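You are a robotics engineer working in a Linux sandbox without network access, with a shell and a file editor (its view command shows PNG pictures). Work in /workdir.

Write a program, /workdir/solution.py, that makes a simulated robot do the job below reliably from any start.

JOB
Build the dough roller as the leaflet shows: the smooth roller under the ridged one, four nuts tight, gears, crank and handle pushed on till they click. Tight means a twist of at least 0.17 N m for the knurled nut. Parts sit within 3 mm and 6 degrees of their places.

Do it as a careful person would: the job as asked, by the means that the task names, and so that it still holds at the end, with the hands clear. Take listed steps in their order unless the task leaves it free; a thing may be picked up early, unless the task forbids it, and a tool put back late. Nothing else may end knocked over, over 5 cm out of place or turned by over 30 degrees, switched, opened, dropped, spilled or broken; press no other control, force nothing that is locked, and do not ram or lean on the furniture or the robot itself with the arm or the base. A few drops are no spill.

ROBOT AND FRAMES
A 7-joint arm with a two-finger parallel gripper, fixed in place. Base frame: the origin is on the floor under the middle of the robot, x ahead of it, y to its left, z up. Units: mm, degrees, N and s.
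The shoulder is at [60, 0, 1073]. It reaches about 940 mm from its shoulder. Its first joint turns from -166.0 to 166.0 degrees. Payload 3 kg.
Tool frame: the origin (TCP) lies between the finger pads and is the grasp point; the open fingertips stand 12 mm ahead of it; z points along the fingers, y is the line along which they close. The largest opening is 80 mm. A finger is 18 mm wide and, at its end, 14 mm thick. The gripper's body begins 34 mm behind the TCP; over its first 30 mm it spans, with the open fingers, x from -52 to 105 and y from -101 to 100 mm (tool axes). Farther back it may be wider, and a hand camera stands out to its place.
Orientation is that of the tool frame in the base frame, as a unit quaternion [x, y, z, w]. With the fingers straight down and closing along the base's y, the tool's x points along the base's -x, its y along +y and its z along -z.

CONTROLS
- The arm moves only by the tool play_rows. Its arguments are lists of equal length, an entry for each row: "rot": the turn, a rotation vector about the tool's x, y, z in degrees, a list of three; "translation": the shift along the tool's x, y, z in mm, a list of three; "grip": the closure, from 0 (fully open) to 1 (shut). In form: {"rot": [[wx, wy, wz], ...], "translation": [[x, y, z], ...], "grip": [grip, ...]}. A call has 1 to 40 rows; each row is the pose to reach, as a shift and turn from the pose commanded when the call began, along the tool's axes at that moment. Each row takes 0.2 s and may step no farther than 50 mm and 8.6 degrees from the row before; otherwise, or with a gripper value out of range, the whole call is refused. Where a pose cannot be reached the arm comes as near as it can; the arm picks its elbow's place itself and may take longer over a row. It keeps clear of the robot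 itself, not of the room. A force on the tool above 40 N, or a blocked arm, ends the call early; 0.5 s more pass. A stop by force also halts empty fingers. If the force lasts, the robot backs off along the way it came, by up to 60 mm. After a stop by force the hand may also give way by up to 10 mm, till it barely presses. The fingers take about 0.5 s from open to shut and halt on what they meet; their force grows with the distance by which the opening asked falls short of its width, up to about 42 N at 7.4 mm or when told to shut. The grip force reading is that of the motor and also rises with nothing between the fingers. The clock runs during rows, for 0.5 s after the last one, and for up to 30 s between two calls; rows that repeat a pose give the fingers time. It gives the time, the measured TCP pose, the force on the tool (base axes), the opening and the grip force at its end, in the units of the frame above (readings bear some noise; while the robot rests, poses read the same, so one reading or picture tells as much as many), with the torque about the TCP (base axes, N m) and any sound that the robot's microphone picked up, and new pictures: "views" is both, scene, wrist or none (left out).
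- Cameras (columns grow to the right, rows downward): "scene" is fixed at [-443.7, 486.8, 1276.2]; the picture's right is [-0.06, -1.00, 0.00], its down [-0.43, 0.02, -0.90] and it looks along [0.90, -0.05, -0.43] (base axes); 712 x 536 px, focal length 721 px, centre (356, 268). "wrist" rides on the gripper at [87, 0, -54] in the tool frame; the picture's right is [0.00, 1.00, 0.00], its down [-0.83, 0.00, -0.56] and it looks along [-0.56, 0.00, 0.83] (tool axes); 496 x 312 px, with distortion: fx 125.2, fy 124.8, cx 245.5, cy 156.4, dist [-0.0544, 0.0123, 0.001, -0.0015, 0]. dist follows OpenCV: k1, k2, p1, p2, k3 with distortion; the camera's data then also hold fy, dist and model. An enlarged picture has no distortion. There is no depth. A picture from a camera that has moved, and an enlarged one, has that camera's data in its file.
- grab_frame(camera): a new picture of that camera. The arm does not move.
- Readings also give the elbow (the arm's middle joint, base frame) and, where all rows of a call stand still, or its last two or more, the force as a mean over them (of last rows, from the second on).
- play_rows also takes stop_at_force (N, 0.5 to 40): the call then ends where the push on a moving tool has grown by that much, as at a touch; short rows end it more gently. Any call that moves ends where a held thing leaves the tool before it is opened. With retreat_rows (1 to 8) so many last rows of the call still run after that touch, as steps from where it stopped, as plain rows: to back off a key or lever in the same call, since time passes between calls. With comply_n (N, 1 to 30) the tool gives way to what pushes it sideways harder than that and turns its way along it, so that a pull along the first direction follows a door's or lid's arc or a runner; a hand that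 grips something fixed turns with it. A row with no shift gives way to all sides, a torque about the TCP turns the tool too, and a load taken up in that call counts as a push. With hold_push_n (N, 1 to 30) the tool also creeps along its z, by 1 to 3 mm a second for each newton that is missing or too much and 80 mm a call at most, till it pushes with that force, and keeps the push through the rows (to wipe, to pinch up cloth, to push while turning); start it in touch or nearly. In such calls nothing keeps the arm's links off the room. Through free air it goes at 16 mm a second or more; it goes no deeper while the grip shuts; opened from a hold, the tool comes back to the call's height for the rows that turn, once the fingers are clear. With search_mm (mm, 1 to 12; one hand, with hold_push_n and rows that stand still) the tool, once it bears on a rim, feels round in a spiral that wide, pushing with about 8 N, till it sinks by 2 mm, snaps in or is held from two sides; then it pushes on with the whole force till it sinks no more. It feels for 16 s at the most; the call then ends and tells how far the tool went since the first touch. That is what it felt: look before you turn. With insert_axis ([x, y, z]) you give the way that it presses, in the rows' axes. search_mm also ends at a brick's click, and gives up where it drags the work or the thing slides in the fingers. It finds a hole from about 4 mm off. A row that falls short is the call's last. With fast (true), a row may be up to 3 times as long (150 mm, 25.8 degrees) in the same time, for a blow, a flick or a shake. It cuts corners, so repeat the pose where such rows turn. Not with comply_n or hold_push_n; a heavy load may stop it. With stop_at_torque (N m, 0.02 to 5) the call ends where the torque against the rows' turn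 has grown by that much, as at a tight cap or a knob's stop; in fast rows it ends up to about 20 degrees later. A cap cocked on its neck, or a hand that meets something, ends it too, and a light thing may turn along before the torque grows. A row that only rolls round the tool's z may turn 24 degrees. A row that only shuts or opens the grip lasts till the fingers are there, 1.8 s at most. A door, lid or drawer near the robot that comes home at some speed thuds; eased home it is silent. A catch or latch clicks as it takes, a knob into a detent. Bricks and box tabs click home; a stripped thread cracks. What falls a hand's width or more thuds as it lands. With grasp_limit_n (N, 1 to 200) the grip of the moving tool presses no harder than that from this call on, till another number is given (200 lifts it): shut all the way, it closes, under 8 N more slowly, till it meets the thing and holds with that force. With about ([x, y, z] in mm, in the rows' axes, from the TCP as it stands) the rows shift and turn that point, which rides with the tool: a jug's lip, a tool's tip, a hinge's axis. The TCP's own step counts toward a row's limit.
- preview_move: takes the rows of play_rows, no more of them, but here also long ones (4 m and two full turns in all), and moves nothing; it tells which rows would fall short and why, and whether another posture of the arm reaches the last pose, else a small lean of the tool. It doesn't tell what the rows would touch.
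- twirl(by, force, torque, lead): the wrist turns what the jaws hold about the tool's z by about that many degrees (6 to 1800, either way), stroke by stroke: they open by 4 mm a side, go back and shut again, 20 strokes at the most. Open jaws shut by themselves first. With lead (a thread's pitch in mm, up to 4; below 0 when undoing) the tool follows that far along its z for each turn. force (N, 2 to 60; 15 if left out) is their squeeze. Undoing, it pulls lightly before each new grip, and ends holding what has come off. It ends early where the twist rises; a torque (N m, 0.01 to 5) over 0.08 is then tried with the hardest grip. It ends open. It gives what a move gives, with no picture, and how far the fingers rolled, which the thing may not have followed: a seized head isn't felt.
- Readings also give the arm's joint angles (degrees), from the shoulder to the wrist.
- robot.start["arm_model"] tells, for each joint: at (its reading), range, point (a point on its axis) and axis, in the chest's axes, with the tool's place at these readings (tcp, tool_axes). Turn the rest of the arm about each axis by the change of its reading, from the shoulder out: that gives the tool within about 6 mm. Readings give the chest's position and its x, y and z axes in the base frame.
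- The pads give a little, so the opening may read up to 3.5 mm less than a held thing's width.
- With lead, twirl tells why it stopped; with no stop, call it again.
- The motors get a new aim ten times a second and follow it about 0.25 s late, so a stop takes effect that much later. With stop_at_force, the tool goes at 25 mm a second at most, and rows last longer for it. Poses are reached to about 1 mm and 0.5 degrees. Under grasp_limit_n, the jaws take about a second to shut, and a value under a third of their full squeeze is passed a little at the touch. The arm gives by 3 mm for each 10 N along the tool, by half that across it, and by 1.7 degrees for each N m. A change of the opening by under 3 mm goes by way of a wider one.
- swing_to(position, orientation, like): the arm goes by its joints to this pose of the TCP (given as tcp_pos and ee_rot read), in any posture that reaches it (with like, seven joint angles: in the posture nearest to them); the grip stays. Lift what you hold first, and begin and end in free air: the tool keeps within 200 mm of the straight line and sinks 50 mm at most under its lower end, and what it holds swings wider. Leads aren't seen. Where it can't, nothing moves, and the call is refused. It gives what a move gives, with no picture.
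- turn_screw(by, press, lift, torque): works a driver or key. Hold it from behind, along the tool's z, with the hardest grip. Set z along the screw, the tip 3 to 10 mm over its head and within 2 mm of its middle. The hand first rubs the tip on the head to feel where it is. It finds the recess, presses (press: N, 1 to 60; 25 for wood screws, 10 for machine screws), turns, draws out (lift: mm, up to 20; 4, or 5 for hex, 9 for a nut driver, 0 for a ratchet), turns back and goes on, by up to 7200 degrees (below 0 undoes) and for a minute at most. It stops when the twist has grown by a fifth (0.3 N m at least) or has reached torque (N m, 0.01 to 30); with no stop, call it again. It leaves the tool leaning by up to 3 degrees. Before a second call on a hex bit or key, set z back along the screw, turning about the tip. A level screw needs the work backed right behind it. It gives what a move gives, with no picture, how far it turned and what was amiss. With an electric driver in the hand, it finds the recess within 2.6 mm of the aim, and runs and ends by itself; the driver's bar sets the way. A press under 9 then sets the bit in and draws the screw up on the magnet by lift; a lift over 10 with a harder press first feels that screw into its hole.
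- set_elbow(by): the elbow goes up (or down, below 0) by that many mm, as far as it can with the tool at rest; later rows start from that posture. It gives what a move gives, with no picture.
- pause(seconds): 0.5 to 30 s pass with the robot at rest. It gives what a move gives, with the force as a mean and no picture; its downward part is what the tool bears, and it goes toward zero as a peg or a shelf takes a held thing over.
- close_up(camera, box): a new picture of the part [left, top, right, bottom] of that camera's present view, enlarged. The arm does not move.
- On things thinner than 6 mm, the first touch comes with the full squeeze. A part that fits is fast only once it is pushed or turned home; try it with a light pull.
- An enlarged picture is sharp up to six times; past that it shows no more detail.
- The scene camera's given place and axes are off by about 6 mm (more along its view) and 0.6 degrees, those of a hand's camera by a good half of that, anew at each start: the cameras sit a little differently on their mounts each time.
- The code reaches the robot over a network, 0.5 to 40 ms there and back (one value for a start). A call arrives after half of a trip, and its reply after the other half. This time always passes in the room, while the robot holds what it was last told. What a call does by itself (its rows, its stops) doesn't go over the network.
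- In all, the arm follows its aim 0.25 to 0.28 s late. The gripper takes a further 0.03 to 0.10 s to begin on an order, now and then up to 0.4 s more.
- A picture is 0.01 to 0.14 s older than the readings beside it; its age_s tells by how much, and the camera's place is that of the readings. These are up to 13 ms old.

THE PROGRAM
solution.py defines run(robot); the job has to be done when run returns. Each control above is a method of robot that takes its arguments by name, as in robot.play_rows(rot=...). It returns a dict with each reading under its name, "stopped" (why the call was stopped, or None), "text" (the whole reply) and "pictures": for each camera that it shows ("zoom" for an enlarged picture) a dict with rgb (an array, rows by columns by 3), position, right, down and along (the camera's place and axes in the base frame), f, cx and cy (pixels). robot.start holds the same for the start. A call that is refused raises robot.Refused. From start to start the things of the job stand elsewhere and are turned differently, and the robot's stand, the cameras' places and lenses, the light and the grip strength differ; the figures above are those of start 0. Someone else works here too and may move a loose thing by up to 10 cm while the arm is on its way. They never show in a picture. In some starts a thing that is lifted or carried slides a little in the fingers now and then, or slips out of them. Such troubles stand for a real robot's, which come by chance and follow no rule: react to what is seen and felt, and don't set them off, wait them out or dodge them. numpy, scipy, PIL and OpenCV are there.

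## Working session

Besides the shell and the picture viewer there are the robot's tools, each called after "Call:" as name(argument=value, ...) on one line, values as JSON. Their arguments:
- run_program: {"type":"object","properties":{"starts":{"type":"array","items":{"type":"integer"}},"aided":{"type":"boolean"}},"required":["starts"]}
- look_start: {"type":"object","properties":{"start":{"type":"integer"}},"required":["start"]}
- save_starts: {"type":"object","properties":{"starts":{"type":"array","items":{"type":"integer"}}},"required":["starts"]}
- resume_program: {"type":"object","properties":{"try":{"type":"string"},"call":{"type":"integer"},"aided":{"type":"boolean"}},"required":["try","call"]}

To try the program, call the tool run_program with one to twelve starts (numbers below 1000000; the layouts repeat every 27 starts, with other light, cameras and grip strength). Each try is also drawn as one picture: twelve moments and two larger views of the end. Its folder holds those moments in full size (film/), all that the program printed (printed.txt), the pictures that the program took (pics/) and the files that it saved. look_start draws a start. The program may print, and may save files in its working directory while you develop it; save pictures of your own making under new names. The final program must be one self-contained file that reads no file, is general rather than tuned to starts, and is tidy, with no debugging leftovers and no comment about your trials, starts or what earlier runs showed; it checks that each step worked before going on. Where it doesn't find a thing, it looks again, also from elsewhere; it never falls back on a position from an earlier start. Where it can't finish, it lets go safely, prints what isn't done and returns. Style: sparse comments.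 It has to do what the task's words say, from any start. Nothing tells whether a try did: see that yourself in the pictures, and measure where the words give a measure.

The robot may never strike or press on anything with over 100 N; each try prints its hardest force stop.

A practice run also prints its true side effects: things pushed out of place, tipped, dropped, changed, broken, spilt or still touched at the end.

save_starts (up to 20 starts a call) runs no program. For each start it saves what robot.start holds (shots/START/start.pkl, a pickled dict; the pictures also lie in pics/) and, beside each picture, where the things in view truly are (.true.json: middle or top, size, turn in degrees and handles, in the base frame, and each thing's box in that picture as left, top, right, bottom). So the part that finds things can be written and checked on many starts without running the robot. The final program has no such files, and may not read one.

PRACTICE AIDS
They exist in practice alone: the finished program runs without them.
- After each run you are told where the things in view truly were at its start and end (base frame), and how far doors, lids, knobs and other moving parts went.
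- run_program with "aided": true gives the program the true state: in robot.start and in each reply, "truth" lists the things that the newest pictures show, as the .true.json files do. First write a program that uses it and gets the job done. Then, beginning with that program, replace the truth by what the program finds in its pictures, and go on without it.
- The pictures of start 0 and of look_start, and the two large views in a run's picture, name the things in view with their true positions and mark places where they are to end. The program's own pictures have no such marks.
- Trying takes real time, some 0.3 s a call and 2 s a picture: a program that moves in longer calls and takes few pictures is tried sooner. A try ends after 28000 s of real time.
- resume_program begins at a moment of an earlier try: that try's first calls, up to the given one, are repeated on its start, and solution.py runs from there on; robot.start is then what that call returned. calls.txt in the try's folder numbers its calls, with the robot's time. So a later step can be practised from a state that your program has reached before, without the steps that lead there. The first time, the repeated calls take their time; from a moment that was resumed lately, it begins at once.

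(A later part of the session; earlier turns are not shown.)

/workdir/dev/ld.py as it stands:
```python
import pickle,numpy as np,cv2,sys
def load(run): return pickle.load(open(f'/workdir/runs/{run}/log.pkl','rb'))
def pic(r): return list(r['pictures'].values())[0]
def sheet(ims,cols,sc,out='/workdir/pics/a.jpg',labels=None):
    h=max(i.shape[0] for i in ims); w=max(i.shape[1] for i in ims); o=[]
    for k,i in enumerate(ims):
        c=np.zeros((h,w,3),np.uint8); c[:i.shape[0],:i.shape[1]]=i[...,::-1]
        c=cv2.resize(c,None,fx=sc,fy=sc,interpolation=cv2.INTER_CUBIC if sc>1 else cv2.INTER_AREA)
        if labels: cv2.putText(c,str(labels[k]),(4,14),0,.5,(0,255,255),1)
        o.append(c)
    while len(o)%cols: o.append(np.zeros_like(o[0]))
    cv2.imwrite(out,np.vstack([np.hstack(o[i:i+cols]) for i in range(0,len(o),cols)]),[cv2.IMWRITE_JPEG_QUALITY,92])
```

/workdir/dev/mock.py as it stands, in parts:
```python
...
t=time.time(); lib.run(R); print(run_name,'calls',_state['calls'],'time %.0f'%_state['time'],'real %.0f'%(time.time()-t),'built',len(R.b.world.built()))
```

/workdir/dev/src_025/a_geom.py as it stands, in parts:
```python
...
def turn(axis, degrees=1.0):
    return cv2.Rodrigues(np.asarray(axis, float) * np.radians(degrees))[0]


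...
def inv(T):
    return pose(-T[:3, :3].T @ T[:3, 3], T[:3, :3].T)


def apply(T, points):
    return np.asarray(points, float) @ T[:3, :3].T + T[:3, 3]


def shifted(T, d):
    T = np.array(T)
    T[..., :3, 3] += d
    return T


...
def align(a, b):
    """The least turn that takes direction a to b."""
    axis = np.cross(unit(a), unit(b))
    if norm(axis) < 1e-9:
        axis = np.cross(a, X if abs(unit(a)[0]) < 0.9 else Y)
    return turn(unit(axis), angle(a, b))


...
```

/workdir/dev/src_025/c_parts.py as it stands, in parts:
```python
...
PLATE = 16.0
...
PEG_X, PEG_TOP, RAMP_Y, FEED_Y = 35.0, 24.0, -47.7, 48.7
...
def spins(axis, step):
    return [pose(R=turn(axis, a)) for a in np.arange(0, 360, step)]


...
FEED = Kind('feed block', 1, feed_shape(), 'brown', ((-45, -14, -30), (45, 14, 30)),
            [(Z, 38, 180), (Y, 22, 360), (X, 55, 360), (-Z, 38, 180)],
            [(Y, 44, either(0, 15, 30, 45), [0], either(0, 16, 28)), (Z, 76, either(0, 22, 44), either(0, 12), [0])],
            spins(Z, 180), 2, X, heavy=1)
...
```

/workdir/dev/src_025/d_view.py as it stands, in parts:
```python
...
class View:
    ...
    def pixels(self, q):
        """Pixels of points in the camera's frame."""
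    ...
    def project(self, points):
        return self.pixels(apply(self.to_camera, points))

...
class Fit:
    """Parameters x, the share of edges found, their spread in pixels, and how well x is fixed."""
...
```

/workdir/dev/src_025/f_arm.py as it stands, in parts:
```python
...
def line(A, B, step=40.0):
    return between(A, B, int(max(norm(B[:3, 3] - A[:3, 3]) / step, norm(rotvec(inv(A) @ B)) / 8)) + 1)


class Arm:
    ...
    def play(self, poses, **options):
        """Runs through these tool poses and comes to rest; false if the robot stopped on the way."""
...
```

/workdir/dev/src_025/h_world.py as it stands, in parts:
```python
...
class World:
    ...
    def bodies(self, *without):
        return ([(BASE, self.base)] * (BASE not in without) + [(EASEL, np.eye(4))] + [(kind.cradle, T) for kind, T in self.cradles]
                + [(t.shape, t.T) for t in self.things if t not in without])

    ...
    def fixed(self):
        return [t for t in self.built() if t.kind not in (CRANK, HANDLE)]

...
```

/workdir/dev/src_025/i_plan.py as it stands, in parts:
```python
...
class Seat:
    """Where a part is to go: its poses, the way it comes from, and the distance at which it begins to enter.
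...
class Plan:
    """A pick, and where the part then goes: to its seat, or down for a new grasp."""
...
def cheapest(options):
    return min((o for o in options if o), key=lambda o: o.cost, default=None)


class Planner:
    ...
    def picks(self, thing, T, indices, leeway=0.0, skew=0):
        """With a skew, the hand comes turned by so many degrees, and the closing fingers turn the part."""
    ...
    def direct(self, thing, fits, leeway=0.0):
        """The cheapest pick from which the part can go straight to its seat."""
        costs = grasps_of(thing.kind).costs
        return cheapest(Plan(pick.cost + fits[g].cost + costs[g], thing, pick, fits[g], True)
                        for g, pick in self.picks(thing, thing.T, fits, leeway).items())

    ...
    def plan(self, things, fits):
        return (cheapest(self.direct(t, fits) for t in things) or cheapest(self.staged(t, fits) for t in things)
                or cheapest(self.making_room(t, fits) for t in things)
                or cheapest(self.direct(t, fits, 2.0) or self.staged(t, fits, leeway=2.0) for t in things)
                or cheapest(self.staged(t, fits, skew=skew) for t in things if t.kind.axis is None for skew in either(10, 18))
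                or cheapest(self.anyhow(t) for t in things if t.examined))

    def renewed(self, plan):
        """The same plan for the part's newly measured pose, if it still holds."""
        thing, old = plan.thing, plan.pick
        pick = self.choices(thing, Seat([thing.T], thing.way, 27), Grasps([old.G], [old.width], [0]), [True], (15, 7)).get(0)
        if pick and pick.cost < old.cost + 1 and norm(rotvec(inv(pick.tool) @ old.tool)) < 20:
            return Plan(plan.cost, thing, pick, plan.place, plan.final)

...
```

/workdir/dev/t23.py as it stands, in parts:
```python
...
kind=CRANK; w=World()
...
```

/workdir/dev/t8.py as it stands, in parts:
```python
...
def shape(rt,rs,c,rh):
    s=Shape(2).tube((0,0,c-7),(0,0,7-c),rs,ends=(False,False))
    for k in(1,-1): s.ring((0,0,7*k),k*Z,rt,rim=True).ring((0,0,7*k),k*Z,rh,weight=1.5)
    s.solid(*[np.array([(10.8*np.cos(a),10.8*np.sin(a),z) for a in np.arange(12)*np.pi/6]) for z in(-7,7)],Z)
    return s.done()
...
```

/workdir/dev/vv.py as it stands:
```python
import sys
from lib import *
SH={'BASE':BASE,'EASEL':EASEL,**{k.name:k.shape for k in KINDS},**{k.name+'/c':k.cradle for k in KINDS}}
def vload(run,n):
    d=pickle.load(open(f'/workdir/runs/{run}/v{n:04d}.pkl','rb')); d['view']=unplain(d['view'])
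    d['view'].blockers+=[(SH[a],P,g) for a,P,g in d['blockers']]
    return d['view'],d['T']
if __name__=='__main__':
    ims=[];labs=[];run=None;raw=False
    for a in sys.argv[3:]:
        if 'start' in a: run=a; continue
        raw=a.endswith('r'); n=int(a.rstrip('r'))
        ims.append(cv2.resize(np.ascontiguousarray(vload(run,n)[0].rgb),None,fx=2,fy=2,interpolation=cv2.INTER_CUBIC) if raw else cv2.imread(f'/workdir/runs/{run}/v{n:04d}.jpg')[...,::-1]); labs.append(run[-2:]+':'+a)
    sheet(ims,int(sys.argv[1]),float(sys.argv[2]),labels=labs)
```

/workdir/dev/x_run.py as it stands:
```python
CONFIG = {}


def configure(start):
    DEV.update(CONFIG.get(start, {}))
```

```bash
cd /workdir/dev; grep -n -E "spread|\.sigma|def project|project\(" src/*.py harness.py lib.py vv.py mock.py | cut -c1-190; grep -n -A16 "def seen_edges" src/*.py | cut -c1-190; grep -n -A10 "def green_blobs" src/*.py | cut -c1-190; grep -n -A32 "def locate(" src/*.py | cut -c1-190; grep -n -A6 "def project" src/*.py; awk 'length>140' ../solution.py | wc -l
```

```text
src/d_view.py:45:    def project(self, points):
src/d_view.py:100:    """Parameters x, the share of edges found, their spread in pixels, and how well x is fixed."""
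src/d_view.py:102:    def __init__(self, x, share, spread, count, sigma):
src/d_view.py:103:        self.x, self.share, self.spread, self.count, self.sigma = x, share, spread, count, sigma
src/g_survey.py:34:            note('base', guesses[0][0], fit.share, fit.spread, fit.T[:3, 3])  # dev
src/g_survey.py:76:        note('mount', fit.x, fit.share, fit.spread, len(views))  # dev
src/j_job.py:149:        note('hold', thing.kind.name, fit.share, fit.x, fit.sigma)  # dev
src/k_build.py:26:        note('base now', fit.share, fit.count, fit.x[[0, 1, 2, 5]], fit.sigma[[0, 1, 2, 5]])  # dev
src/d_view.py:87:def seen_edges(view, shape, M, world=None):
src/d_view.py-88-    """The shape's edge points that the view shows; M takes the shape to the camera."""
src/d_view.py-89-    points, ways, weights = shape.outline(inv(M)[:3, 3])
src/d_view.py-90-    q = apply(M, points)
src/d_view.py-91-    uv = view.pixels(q)
src/d_view.py-92-    along = view.pixels(apply(M, points + 0.1 * ways)) - uv
src/d_view.py-93-    keep = view.inside(uv) & (q[:, 2] > 10) & (np.linalg.norm(along, axis=1) > 0.025 * view.focal[0] / np.abs(q[:, 2]))
src/d_view.py-94-    if view.blockers and keep.any():
src/d_view.py-95-        keep &= ~view.blocked(apply(view.T, q))
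src/d_view.py-96-    return points[keep], uv[keep], unit(along[keep])[:, ::-1] * [1, -1], weights[keep]
src/d_view.py-97-
src/d_view.py-98-
src/d_view.py-99-class Fit:
src/d_view.py-100-    """Parameters x, the share of edges found, their spread in pixels, and how well x is fixed."""
src/d_view.py-101-
src/d_view.py-102-    def __init__(self, x, share, spread, count, sigma):
src/d_view.py-103-        self.x, self.share, self.spread, self.count, self.sigma = x, share, spread, count, sigma
src/e_search.py:205:def green_blobs(view):
src/e_search.py-206-    green = cv2.morphologyEx(colours(view)['green'].astype(np.uint8), cv2.MORPH_CLOSE, np.ones((3, 3), np.uint8))
src/e_search.py-207-    green = cv2.morphologyEx(green, cv2.MORPH_OPEN, np.ones((3, 3), np.uint8))
src/e_search.py-208-    count, labels, stats, centres = cv2.connectedComponentsWithStats(green)
src/e_search.py-209-    order = 1 + np.argsort(-stats[1:, cv2.CC_STAT_AREA])[:8]
src/e_search.py-210-    return [(labels == i, view.rays(centres[i])[0]) for i in order if stats[i, cv2.CC_STAT_AREA] > 150]
src/e_search.py-211-
src/e_search.py-212-
src/e_search.py-213-def find_base(views, shoulder):
src/e_search.py-214-    """Rough poses of the green base, likeliest first, from its outline in two pictures."""
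src/e_search.py-215-    plate = Shape().box((-100, -75, 0), (100, 75, PLATE), edges=False).done()
src/h_world.py:245:def locate(views, kind, spots, rests, heights, world, close=None, guesses=()):
src/h_world.py-246-    """The fits of the missing parts of a kind, which clash with nothing known; close views may decide among them."""
src/h_world.py-247-    found, taken, work = [], world.taken(kind), [(world.work(), world.base)]
src/h_world.py-248-    for T in [*guesses, *search(views, kind, spots, rests, heights, taken)]:
src/h_world.py-249-        hidden = [v for v in showing(views, apply(T, kind.paint), []) if not showing([v], apply(T, kind.paint), work)]
src/h_world.py-250-        shown = [v for v in views if v not in hidden] or views
src/h_world.py-251-        fit = refine(close, kind, T, (4, 3, 2, 1.5, 1, 0.7), 4) if close else refine(shown, kind, T, (3, 2, 1.5, 1))
src/h_world.py-252-        agreed = agreement(shown, kind, fit.T)
src/h_world.py-253-        clear = clearance(kind, fit.T, -8).min() > -4 and inside(taken, apply(fit.T, kind.paint), 1.0) <= 0.15
src/h_world.py-254-        if clear and fit.share > (0.38 if agreed > 0.3 else 0.45) and agreed > 0.22:
src/h_world.py-255-            found.append((fit.share + agreed, fit))
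src/h_world.py-256-    chosen = []
src/h_world.py-257-    for merit, fit in sorted(found, key=lambda f: -f[0]):
src/h_world.py-258-        if len(chosen) < world.missing(kind) and not any(in_line(views, kind, fit.T, f.T) for f in chosen):
src/h_world.py-259-            note('  found', kind.name, merit, fit.share, fit.T[:3, 3], fit.T[2, :3])  # dev
src/h_world.py-260-            fit.T, fit.surety = right_way_round(close or views, kind, fit.T, 0.7 * (fit.T - fit.T @ kind.twin)[2, 2])
src/h_world.py-261-            chosen.append(fit)
src/h_world.py-262-    return chosen
src/h_world.py-263-
src/h_world.py-264-
src/h_world.py-265-def update(world, views, spots, heights=(0, -10), thorough=False):
src/h_world.py-266-    """Strikes out the loose parts that these views do not show where they were, and looks for the missing ones."""
src/h_world.py-267-    for thing in world.loose():
src/h_world.py-268-        clear = showing(views, apply(thing.T, thing.kind.paint), world.bodies(thing))
src/h_world.py-269-        if clear and agreement(clear, thing.kind, thing.T) < 0.1:
src/h_world.py-270-            note('  gone', thing.kind.name, thing.T[:3, 3], agreement(clear, thing.kind, thing.T))  # dev
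src/h_world.py-271-            world.things.remove(thing)
src/h_world.py-272-    world.unknown = []
src/h_world.py-273-    for kind in KINDS:
src/h_world.py-274-        if world.missing(kind):
src/h_world.py-275-            for fit in locate(views, kind, spots, kind.rests if thorough else kind.usual, heights, world):
src/h_world.py-276-                world.things.append(Thing(kind, fit.T, fit.surety))
src/h_world.py-277-                world.things[-1].untouched = not thorough
src/d_view.py:45:    def project(self, points):
src/d_view.py-46-        return self.pixels(apply(self.to_camera, points))
src/d_view.py-47-
src/d_view.py-48-    def inside(self, uv, margin=3):
src/d_view.py-49-        return ((uv > margin) & (uv < np.array([self.width, self.height]) - 1 - margin)).all(-1)
src/d_view.py-50-
src/d_view.py-51-    def rays(self, uv):
7
```

```bash
cd /workdir/dev; sed -n 1,48p src/d_view.py; sed -n 99,164p src/d_view.py; grep -n "seen_edges(\|to_camera\|Fit(" src/*.py *.py | cut -c1-170; awk 'length>140 {print FILENAME": "FNR": "$0}' src/*.py | grep -v "# dev"
```

```text
# ---------------------------------------------------------------- pictures


class View:
    """A picture with its camera; mount corrects the camera's given place."""

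    def __init__(self, picture, mount=None, blockers=(), cast=None, to_frame=np.eye(4)):
        self.rgb = np.asarray(picture['rgb'])[..., :3]
        self.height, self.width = self.rgb.shape[:2]
        axes = np.column_stack([picture[k] for k in ('right', 'down', 'along')])
        self.given = to_frame @ pose(picture['position'], Rotation.from_matrix(axes).as_matrix())
        self.focal = np.array([picture['f'], picture.get('fy', picture['f'])], float)
        self.centre = np.array([picture['cx'], picture['cy']], float) - 0.5
        self.dist = np.asarray(picture.get('dist', np.zeros(5)), float)
        self.blockers, self.cast = list(blockers), cast
        self.correct(np.eye(4) if mount is None else mount)
        self._smooth = None

    def correct(self, mount):
        self.T = self.given @ mount
        self.eye = self.T[:3, 3]
        self.to_camera = inv(self.T)

    @property
    def smooth(self):
        """Brightness and two colour differences."""
        if self._smooth is None:
            mix = np.array([[1 / 3, 1 / 3, 1 / 3], [-1.3, 0, 1.3], [-0.7, 1.4, -0.7]])
            self._smooth = cv2.GaussianBlur(cv2.transform(np.sqrt(self.rgb.astype(np.float32) + 8) * 16, mix), (0, 0), 0.8)
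        return self._smooth

    def pixels(self, q):
        """Pixels of points in the camera's frame."""
        xy = q[..., :2] / np.maximum(q[..., 2:], 1.0)
        if self.dist.any():
            k1, k2, p1, p2, k3 = self.dist
            xy = np.clip(xy, -4, 4)
            x, y = xy[..., 0], xy[..., 1]
            r2 = x * x + y * y
            gain = 1 + r2 * (k1 + r2 * (k2 + r2 * k3))
            xy = np.stack([x * gain + 2 * p1 * x * y + p2 * (r2 + 2 * x * x),
                           y * gain + p1 * (r2 + 2 * y * y) + 2 * p2 * x * y], -1)
        return xy * self.focal + self.centre

    def project(self, points):
        return self.pixels(apply(self.to_camera, points))

    def inside(self, uv, margin=3):
class Fit:
    """Parameters x, the share of edges found, their spread in pixels, and how well x is fixed."""

    def __init__(self, x, share, spread, count, sigma):
        self.x, self.share, self.spread, self.count, self.sigma = x, share, spread, count, sigma


def fit_edges(terms, loose, reaches=(4, 3, 2, 1.2, 0.8, 0.6), x0=None):
    """Fits parameters to edges. A term is (view, shape, f), where f(x) takes the shape to the camera."""
    loose = np.asarray(loose, float)
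    x = np.zeros(len(loose)) if x0 is None else np.array(x0, float)
    result = Fit(x, 0.0, 9.0, 0, loose)
    for reach in reaches:
        J, e, w, prior, scale = [], [], [], [], []
        for view, shape, place in terms:
            M = place(x)
            points, uv, normals, weights = seen_edges(view, shape, M)
            if len(points) < 3:
                continue
            pixels = max(1.5, reach * view.focal[0] / np.median(apply(M, points)[:, 2]))
            offset, contrast = view.find_edges(uv, normals, min(pixels, 30))
            J.append(np.column_stack([((view.pixels(apply(place(x + d), points)) - uv) * normals).sum(1) / 0.01
                                      for d in 0.01 * np.eye(len(x))]))
            e.append(offset)
            w.append(weights * np.clip((contrast - 0.8) / 4, 0, 1))
            prior.append(weights)
            scale.append(np.full(len(uv), pixels))
        if not J:
            return result
        J = np.vstack(J)
        e, w, prior, scale = (np.concatenate(a) for a in (e, w, prior, scale))
        dx = np.zeros(len(x))
        for width in (1.0, 0.6, 0.35, 0.35):
            robust = w / (1 + ((e - J @ dx) / np.maximum(width * scale, 0.7)) ** 2) ** 2
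            H = (J.T * robust) @ J / 4 + np.diag(loose ** -2.0)
            dx = np.linalg.solve(H, J.T @ (robust * e) / 4 - x / loose ** 2)
        x = x + dx
        left = np.abs(e - J @ dx)
        near = np.clip(2.0 - left, 0, 1)
        result = Fit(x, float((w * near).sum() / prior.sum()),
                     float(np.sqrt((w * near * left ** 2).sum() / max((w * near).sum(), 1e-9))),
                     int(len(e)), np.sqrt(np.diag(np.linalg.inv(H))))
    return result


def best_fit(terms, loose, tries=0, good=0.88, **options):
    """Fits from further starting points while too few of the edges are found."""
    loose, dice = np.asarray(loose, float), np.random.default_rng(0)
    best = fit_edges(terms, loose, **options)
    for k in range(tries):
        if best.share > good:
            break
        kick = dice.normal(size=len(loose)) * loose
        x0 = best.x + kick * (dice.random(len(loose)) < 0.4) if k % 2 else kick * 0.8
        fit = fit_edges(terms, loose, x0=x0, **options)
        best = max(best, fit, key=lambda f: f.share - 0.004 * ((f.x / loose) ** 2).sum())
    return best


def fit_pose(views, shape, T, loose=(8, 8, 8, 8, 8, 8), frame=None, **options):
    """Refines the pose T; loose gives the freedom along and about the axes of frame."""
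    frame = pose(T[:3, 3]) if frame is None else frame
    within = inv(frame) @ T
    result = best_fit([(v, shape, lambda x, v=v: v.to_camera @ frame @ twist(x) @ within) for v in views], loose, **options)
    result.T = frame @ twist(result.x) @ within
    return result
src/d_view.py:22:        self.to_camera = inv(self.T)
src/d_view.py:46:        return self.pixels(apply(self.to_camera, points))
src/d_view.py:87:def seen_edges(view, shape, M, world=None):
src/d_view.py:110:    result = Fit(x, 0.0, 9.0, 0, loose)
src/d_view.py:115:            points, uv, normals, weights = seen_edges(view, shape, M)
src/d_view.py:138:        result = Fit(x, float((w * near).sum() / prior.sum()),
src/d_view.py:162:    result = best_fit([(v, shape, lambda x, v=v: v.to_camera @ frame @ twist(x) @ within) for v in views], loose, **options)
src/e_search.py:36:        q = apply(view.to_camera @ T, hull)
src/e_search.py:95:    q = apply(view.to_camera, points)
src/e_search.py:131:            turned = (view.to_camera[:3, :3] @ R[i]).astype(np.float32)
src/e_search.py:132:            origin = apply(view.to_camera, p[i]).astype(np.float32)[:, None]
src/h_world.py:191:        M = view.to_camera @ T
src/h_world.py:192:        points, uv, normals, weights = seen_edges(view, shape, M)
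src/h_world.py:212:    shades = np.sort(view.sample(view.smooth, view.pixels(apply(view.to_camera, rings)))[..., 0])
e1.py:22:    result = best_fit([(v, shape, lambda x, v=v: v.to_camera @ frame @ twist(x) @ within) for v in views], loose, **options)
e19.py:64:    shades = np.sort(view.sample(view.smooth, view.pixels(apply(view.to_camera, rings))).sum(-1))
final_025.py:423:        self.to_camera = inv(self.T)
final_025.py:447:        return self.pixels(apply(self.to_camera, points))
final_025.py:488:def seen_edges(view, shape, M, world=None):
final_025.py:511:    result = Fit(x, 0.0, 9.0, 0, loose)
final_025.py:516:            points, uv, normals, weights = seen_edges(view, shape, M)
final_025.py:539:        result = Fit(x, float((w * near).sum() / prior.sum()),
final_025.py:563:    result = best_fit([(v, shape, lambda x, v=v: v.to_camera @ frame @ twist(x) @ within) for v in views], loose, **options)
final_025.py:603:        q = apply(view.to_camera @ T, hull)
final_025.py:662:    q = apply(view.to_camera, points)
final_025.py:698:            turned = (view.to_camera[:3, :3] @ R[i]).astype(np.float32)
final_025.py:699:            origin = apply(view.to_camera, p[i]).astype(np.float32)[:, None]
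final_025.py:1346:        M = view.to_camera @ T
final_025.py:1347:        points, uv, normals, weights = seen_edges(view, shape, M)
final_025.py:1367:    shades = np.sort(view.sample(view.smooth, view.pixels(apply(view.to_camera, rings)))[..., 0])
harness.py:27:        return {'view': {k: v for k, v in t.__dict__.items() if k in ('rgb', 'height', 'width', 'given', 'focal', 'centre', 'dist', 'T', 'eye', 'to_camera',
harness.py:85:        for u, v in (seen_edges(view, shape, view.to_camera @ T)[1] + .5) * 2 - .5:
lib.py:9:        p,uv,n,w=seen_edges(view,shape,view.to_camera@T)
mock.py:77:    return Fit(np.zeros(len(loose)),0.9,0.3,100,np.zeros(len(loose)))
t12.py:25:        M=v.to_camera@f.T; pts,uv,nr,w=seen_edges(v,sh,M)
t12.py:33:        Jx=np.array([((v.pixels(apply(v.to_camera@fr@twist(d)@inv(fr)@f.T,pts))-uv)*nr).sum(1)/.01 for d in .01*np.eye(6)]).T
t13.py:27:            M=v.to_camera@f.T; pts,uv,nr,w=seen_edges(v,sh,M); k=v.focal[0]/np.median(apply(M,pts)[:,2])
t13.py:33:            Jx=np.array([((v.pixels(apply(v.to_camera@F@twist(d)@inv(F)@f.T,pts))-uv)*nr).sum(1)/.01 for d in .01*np.eye(6)]).T
t15.py:35:                M=place(x); pts,uv,nr,w=seen_edges(v,sh,M)
t26.py:7:    b=np.sort(view.sample(view.smooth,view.pixels(apply(view.to_camera@T,rings)))[...,0],-1)
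t_col.py:16:            uv=v.project(pts); ok=v.inside(uv)&(apply(v.to_camera,pts)[:,2]>0)&~v.blocked(pts)
src/c_parts.py: 152:             [(Y, 40.5, either(0, 7, 10, 12), [0], either(0, 3, 6))], [A @ B for A in spins(X, 7.5) for B in spins(Z, 180)], 2, step=7.5, axis=X, sharp=0.55,
src/e_search.py: 189:         turns = np.array([turn(Z, a) @ align(up, Z) for a in np.linspace(0, period, int(period * kind.shape.radius / 900) + 1, endpoint=False)])
src/h_world.py: 120:         return [(shape, T) for shape, T in self.bodies() if shape is not kind.cradle] + [(t.shape, t.T) for t in self.phantoms if t.kind is kind]
src/i_plan.py: 231:         return cheapest(Plan(pick.cost + costs[g], thing, pick, None, False) for g, pick in self.picks(thing, thing.T, range(len(costs))).items())
src/i_plan.py: 291:     steps = [(RAMP, Seat([pose((0, RAMP_Y, PLATE + 25))], Z, PEG_TOP - PLATE)), (FEED, Seat([pose((0, FEED_Y, PLATE + 38))], Z, PEG_TOP - PLATE))]
src/j_job.py: 262:                 met = not arm.play(line(arm.T, shifted(tool, 6 * Z), 5) + line(shifted(tool, 6 * Z), shifted(tool, -4 * Z), 1), stop_at_force=3)
src/j_job.py: 320:             plan = seen and (seen.thing.kind is kind and planner.direct(seen.thing, fits) or planner.renewed(seen)) or planner.plan(things, fits)
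```

```bash
cd /workdir/dev; python - <<'EOF'
def sub(f,a,b):
    s=open(f).read(); assert s.count(a)==1,(f,a,s.count(a)); open(f,'w').write(s.replace(a,b))
d='src/d_view.py'
sub(d,'''    def project(self, points):
        return self.pixels(apply(self.to_camera, points))

''','')
sub(d,'M, world=None)','M)')
sub(d,'''    """Parameters x, the share of edges found, their spread in pixels, and how well x is fixed."""

    def __init__(self, x, share, spread, count, sigma):
        self.x, self.share, self.spread, self.count, self.sigma = x, share, spread, count, sigma''','''    """Parameters x, the share of edge points that were found, and the count of those sought."""

    def __init__(self, x, share, count):
        self.x, self.share, self.count = x, share, count''')
sub(d,'Fit(x, 0.0, 9.0, 0, loose)','Fit(x, 0.0, 0)')
sub(d,'''        left = np.abs(e - J @ dx)
        near = np.clip(2.0 - left, 0, 1)
        result = Fit(x, float((w * near).sum() / prior.sum()),
                     float(np.sqrt((w * near * left ** 2).sum() / max((w * near).sum(), 1e-9))),
                     int(len(e)), np.sqrt(np.diag(np.linalg.inv(H))))''','''        near = np.clip(2.0 - np.abs(e - J @ dx), 0, 1)
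        result = Fit(x, float((w * near).sum() / prior.sum()), len(e))''')
sub('mock.py','0.9,0.3,100,np.zeros(len(loose)))','0.9,100)')
sub('src/g_survey.py','fit.share, fit.spread, fit.T','fit.share, fit.T')
sub('src/g_survey.py','fit.share, fit.spread, len','fit.share, len')
sub('src/j_job.py','fit.x, fit.sigma)','fit.x)')
sub('src/k_build.py',', fit.sigma[[0, 1, 2, 5]])',')')
sub('src/e_search.py','count, labels, stats, centres = cv2.connectedComponentsWithStats(green)','_, labels, stats, centres = cv2.connectedComponentsWithStats(green)')
sub('src/h_world.py','for merit, fit in sorted','for _, fit in sorted')
sub('src/h_world.py','kind.name, merit, fit.share','kind.name, _, fit.share')
sub('src/e_search.py','''        turns = np.array([turn(Z, a) @ align(up, Z) for a in np.linspace(0, period, int(period * kind.shape.radius / 900) + 1, endpoint=False)])''',
'''        turns = np.array([turn(Z, a) @ align(up, Z)
                          for a in np.linspace(0, period, int(period * kind.shape.radius / 900) + 1, endpoint=False)])''')
sub('src/h_world.py','''        return [(shape, T) for shape, T in self.bodies() if shape is not kind.cradle] + [(t.shape, t.T) for t in self.phantoms if t.kind is kind]''',
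'''        return ([(shape, T) for shape, T in self.bodies() if shape is not kind.cradle]
                + [(t.shape, t.T) for t in self.phantoms if t.kind is kind])''')
sub('src/i_plan.py','''        return cheapest(Plan(pick.cost + costs[g], thing, pick, None, False) for g, pick in self.picks(thing, thing.T, range(len(costs))).items())''',
'''        return cheapest(Plan(pick.cost + costs[g], thing, pick, None, False)
                        for g, pick in self.picks(thing, thing.T, range(len(costs))).items())''')
sub('src/i_plan.py','''Z, PEG_TOP - PLATE)), (FEED, Seat(''','''Z, PEG_TOP - PLATE)),
             (FEED, Seat(''')
sub('src/j_job.py','''                met = not arm.play(line(arm.T, shifted(tool, 6 * Z), 5) + line(shifted(tool, 6 * Z), shifted(tool, -4 * Z), 1), stop_at_force=3)''',
'''                met = not arm.play(line(arm.T, shifted(tool, 6 * Z), 5) + line(shifted(tool, 6 * Z), shifted(tool, -4 * Z), 1),
                                   stop_at_force=3)''')
sub('src/j_job.py','''            plan = seen and (seen.thing.kind is kind and planner.direct(seen.thing, fits) or planner.renewed(seen)) or planner.plan(things, fits)''',
'''            plan = (seen and (seen.thing.kind is kind and planner.direct(seen.thing, fits) or planner.renewed(seen))
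                    or planner.plan(things, fits))''')
EOF
sed -n 150,154p src/c_parts.py; grep -n "project(" *.py | cut -c1-100 | head
```

```text
           lies=[turn(X, a) @ Z for a in (0, 39, 111, 180)])
GEAR = Kind('gear', 2, gear_shape(), 'black', ((-2, -11, -11), (2, 11, 11)), [(Z, 20, 180), (X, 6, 0)],
            [(Y, 40.5, either(0, 7, 10, 12), [0], either(0, 3, 6))], [A @ B for A in spins(X, 7.5) for B in spins(Z, 180)], 2, step=7.5, axis=X, sharp=0.55,
            cradle=boxes(((-10, -12, -20), (10, 12, -12)), ((-6, -18, -20), (6, 18, -15))))
CRANK = Kind('roller crank', 1, crank_shape(), 'steel', ((6, -4, -4), (15, 4, 4)), [(Z, 19, 360), (-Z, 13, 360), (X, 10.5, 360)],
final_025.py:446:    def project(self, points):
t_col.py:16:            uv=v.project(pts); ok=v.inside(uv)&(apply(v.to_camera,pts)[:,2]>0)&~v.blocke
t_leaf.py:8:    P=apply(K,np.array(o)+A[...,None]*a+B[...,None]*b); im=v.sample(v.rgb,v.project(P)).
t_rect.py:6:    P=apply(K,np.array(o)+A[...,None]*a+B[...,None]*b); im=v.sample(v.rgb,v.project(P)).
```

```bash
cd /workdir/dev; python - <<'EOF'
def sub(f,a,b):
    s=open(f).read(); assert s.count(a)==1,(f,a,s.count(a)); open(f,'w').write(s.replace(a,b))
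sub('src/c_parts.py','''spins(Z, 180)], 2, step=7.5, axis=X, sharp=0.55,
            cradle=''','''spins(Z, 180)], 2,
            step=7.5, axis=X, sharp=0.55, cradle=''')
EOF
python build.py x_run.py; time python mock.py 014_start1 2>&1 | tail -5 | cut -c1-200; python build.py; cp -r src src_027; python - <<'EOF'
import ast,builtins,sys
sys.path.insert(0,'/workdir')
import solution
t=ast.parse(open('/workdir/solution.py').read())
bound={x.id for x in ast.walk(t) if isinstance(x,ast.Name) and isinstance(x.ctx,ast.Store)}|{x.arg for x in ast.walk(t) if isinstance(x,ast.arg)}|{x.name for x in ast.walk(t) if isinstance(x,(ast.FunctionDef,ast.ClassDef,ast.ExceptHandler))}
print({x.id for x in ast.walk(t) if isinstance(x,ast.Name)}-bound-set(dir(solution))-set(dir(builtins)))
EOF
```

```text
2643 lines
[389 629] plan roller crank False 64.30 [ 21.  -20.5  10. ] c0.8 tilt16 lean(+0.3 -0.1) spin1 z29 op79 sh0 | c0.8 tilt15 lean(-0.0 +0.3) spin90 z19 op79 sh0 |
[392 638] plan roller crank False 64.30 [ 21.  -20.5  10. ] c0.7 tilt16 lean(+0.3 -0.1) spin1 z29 op79 sh0 | c0.8 tilt15 lean(-0.0 +0.3) spin90 z19 op79 sh0 |
[403 660] plan knurled nut False 24.00 [ 5.  0. 11.] c3.5 tilt30 lean(+0.1 +0.5) spin-105 z18 op39 sh0 | c1.7 tilt30 lean(-0.0 -0.5) spin90 z18 op39 sh0 |
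[406 672] plan knurled nut False 24.00 [ 5.  0. 11.] c3.1 tilt30 lean(+0.1 +0.5) spin-105 z18 op39 sh0 | c1.7 tilt30 lean(-0.0 -0.5) spin90 z18 op39 sh0 |
014_start1 calls 551 time 916 real 39 built 19
2457 lines
set()
real	0m39.904s
user	0m37.874s
sys	0m0.822s
```

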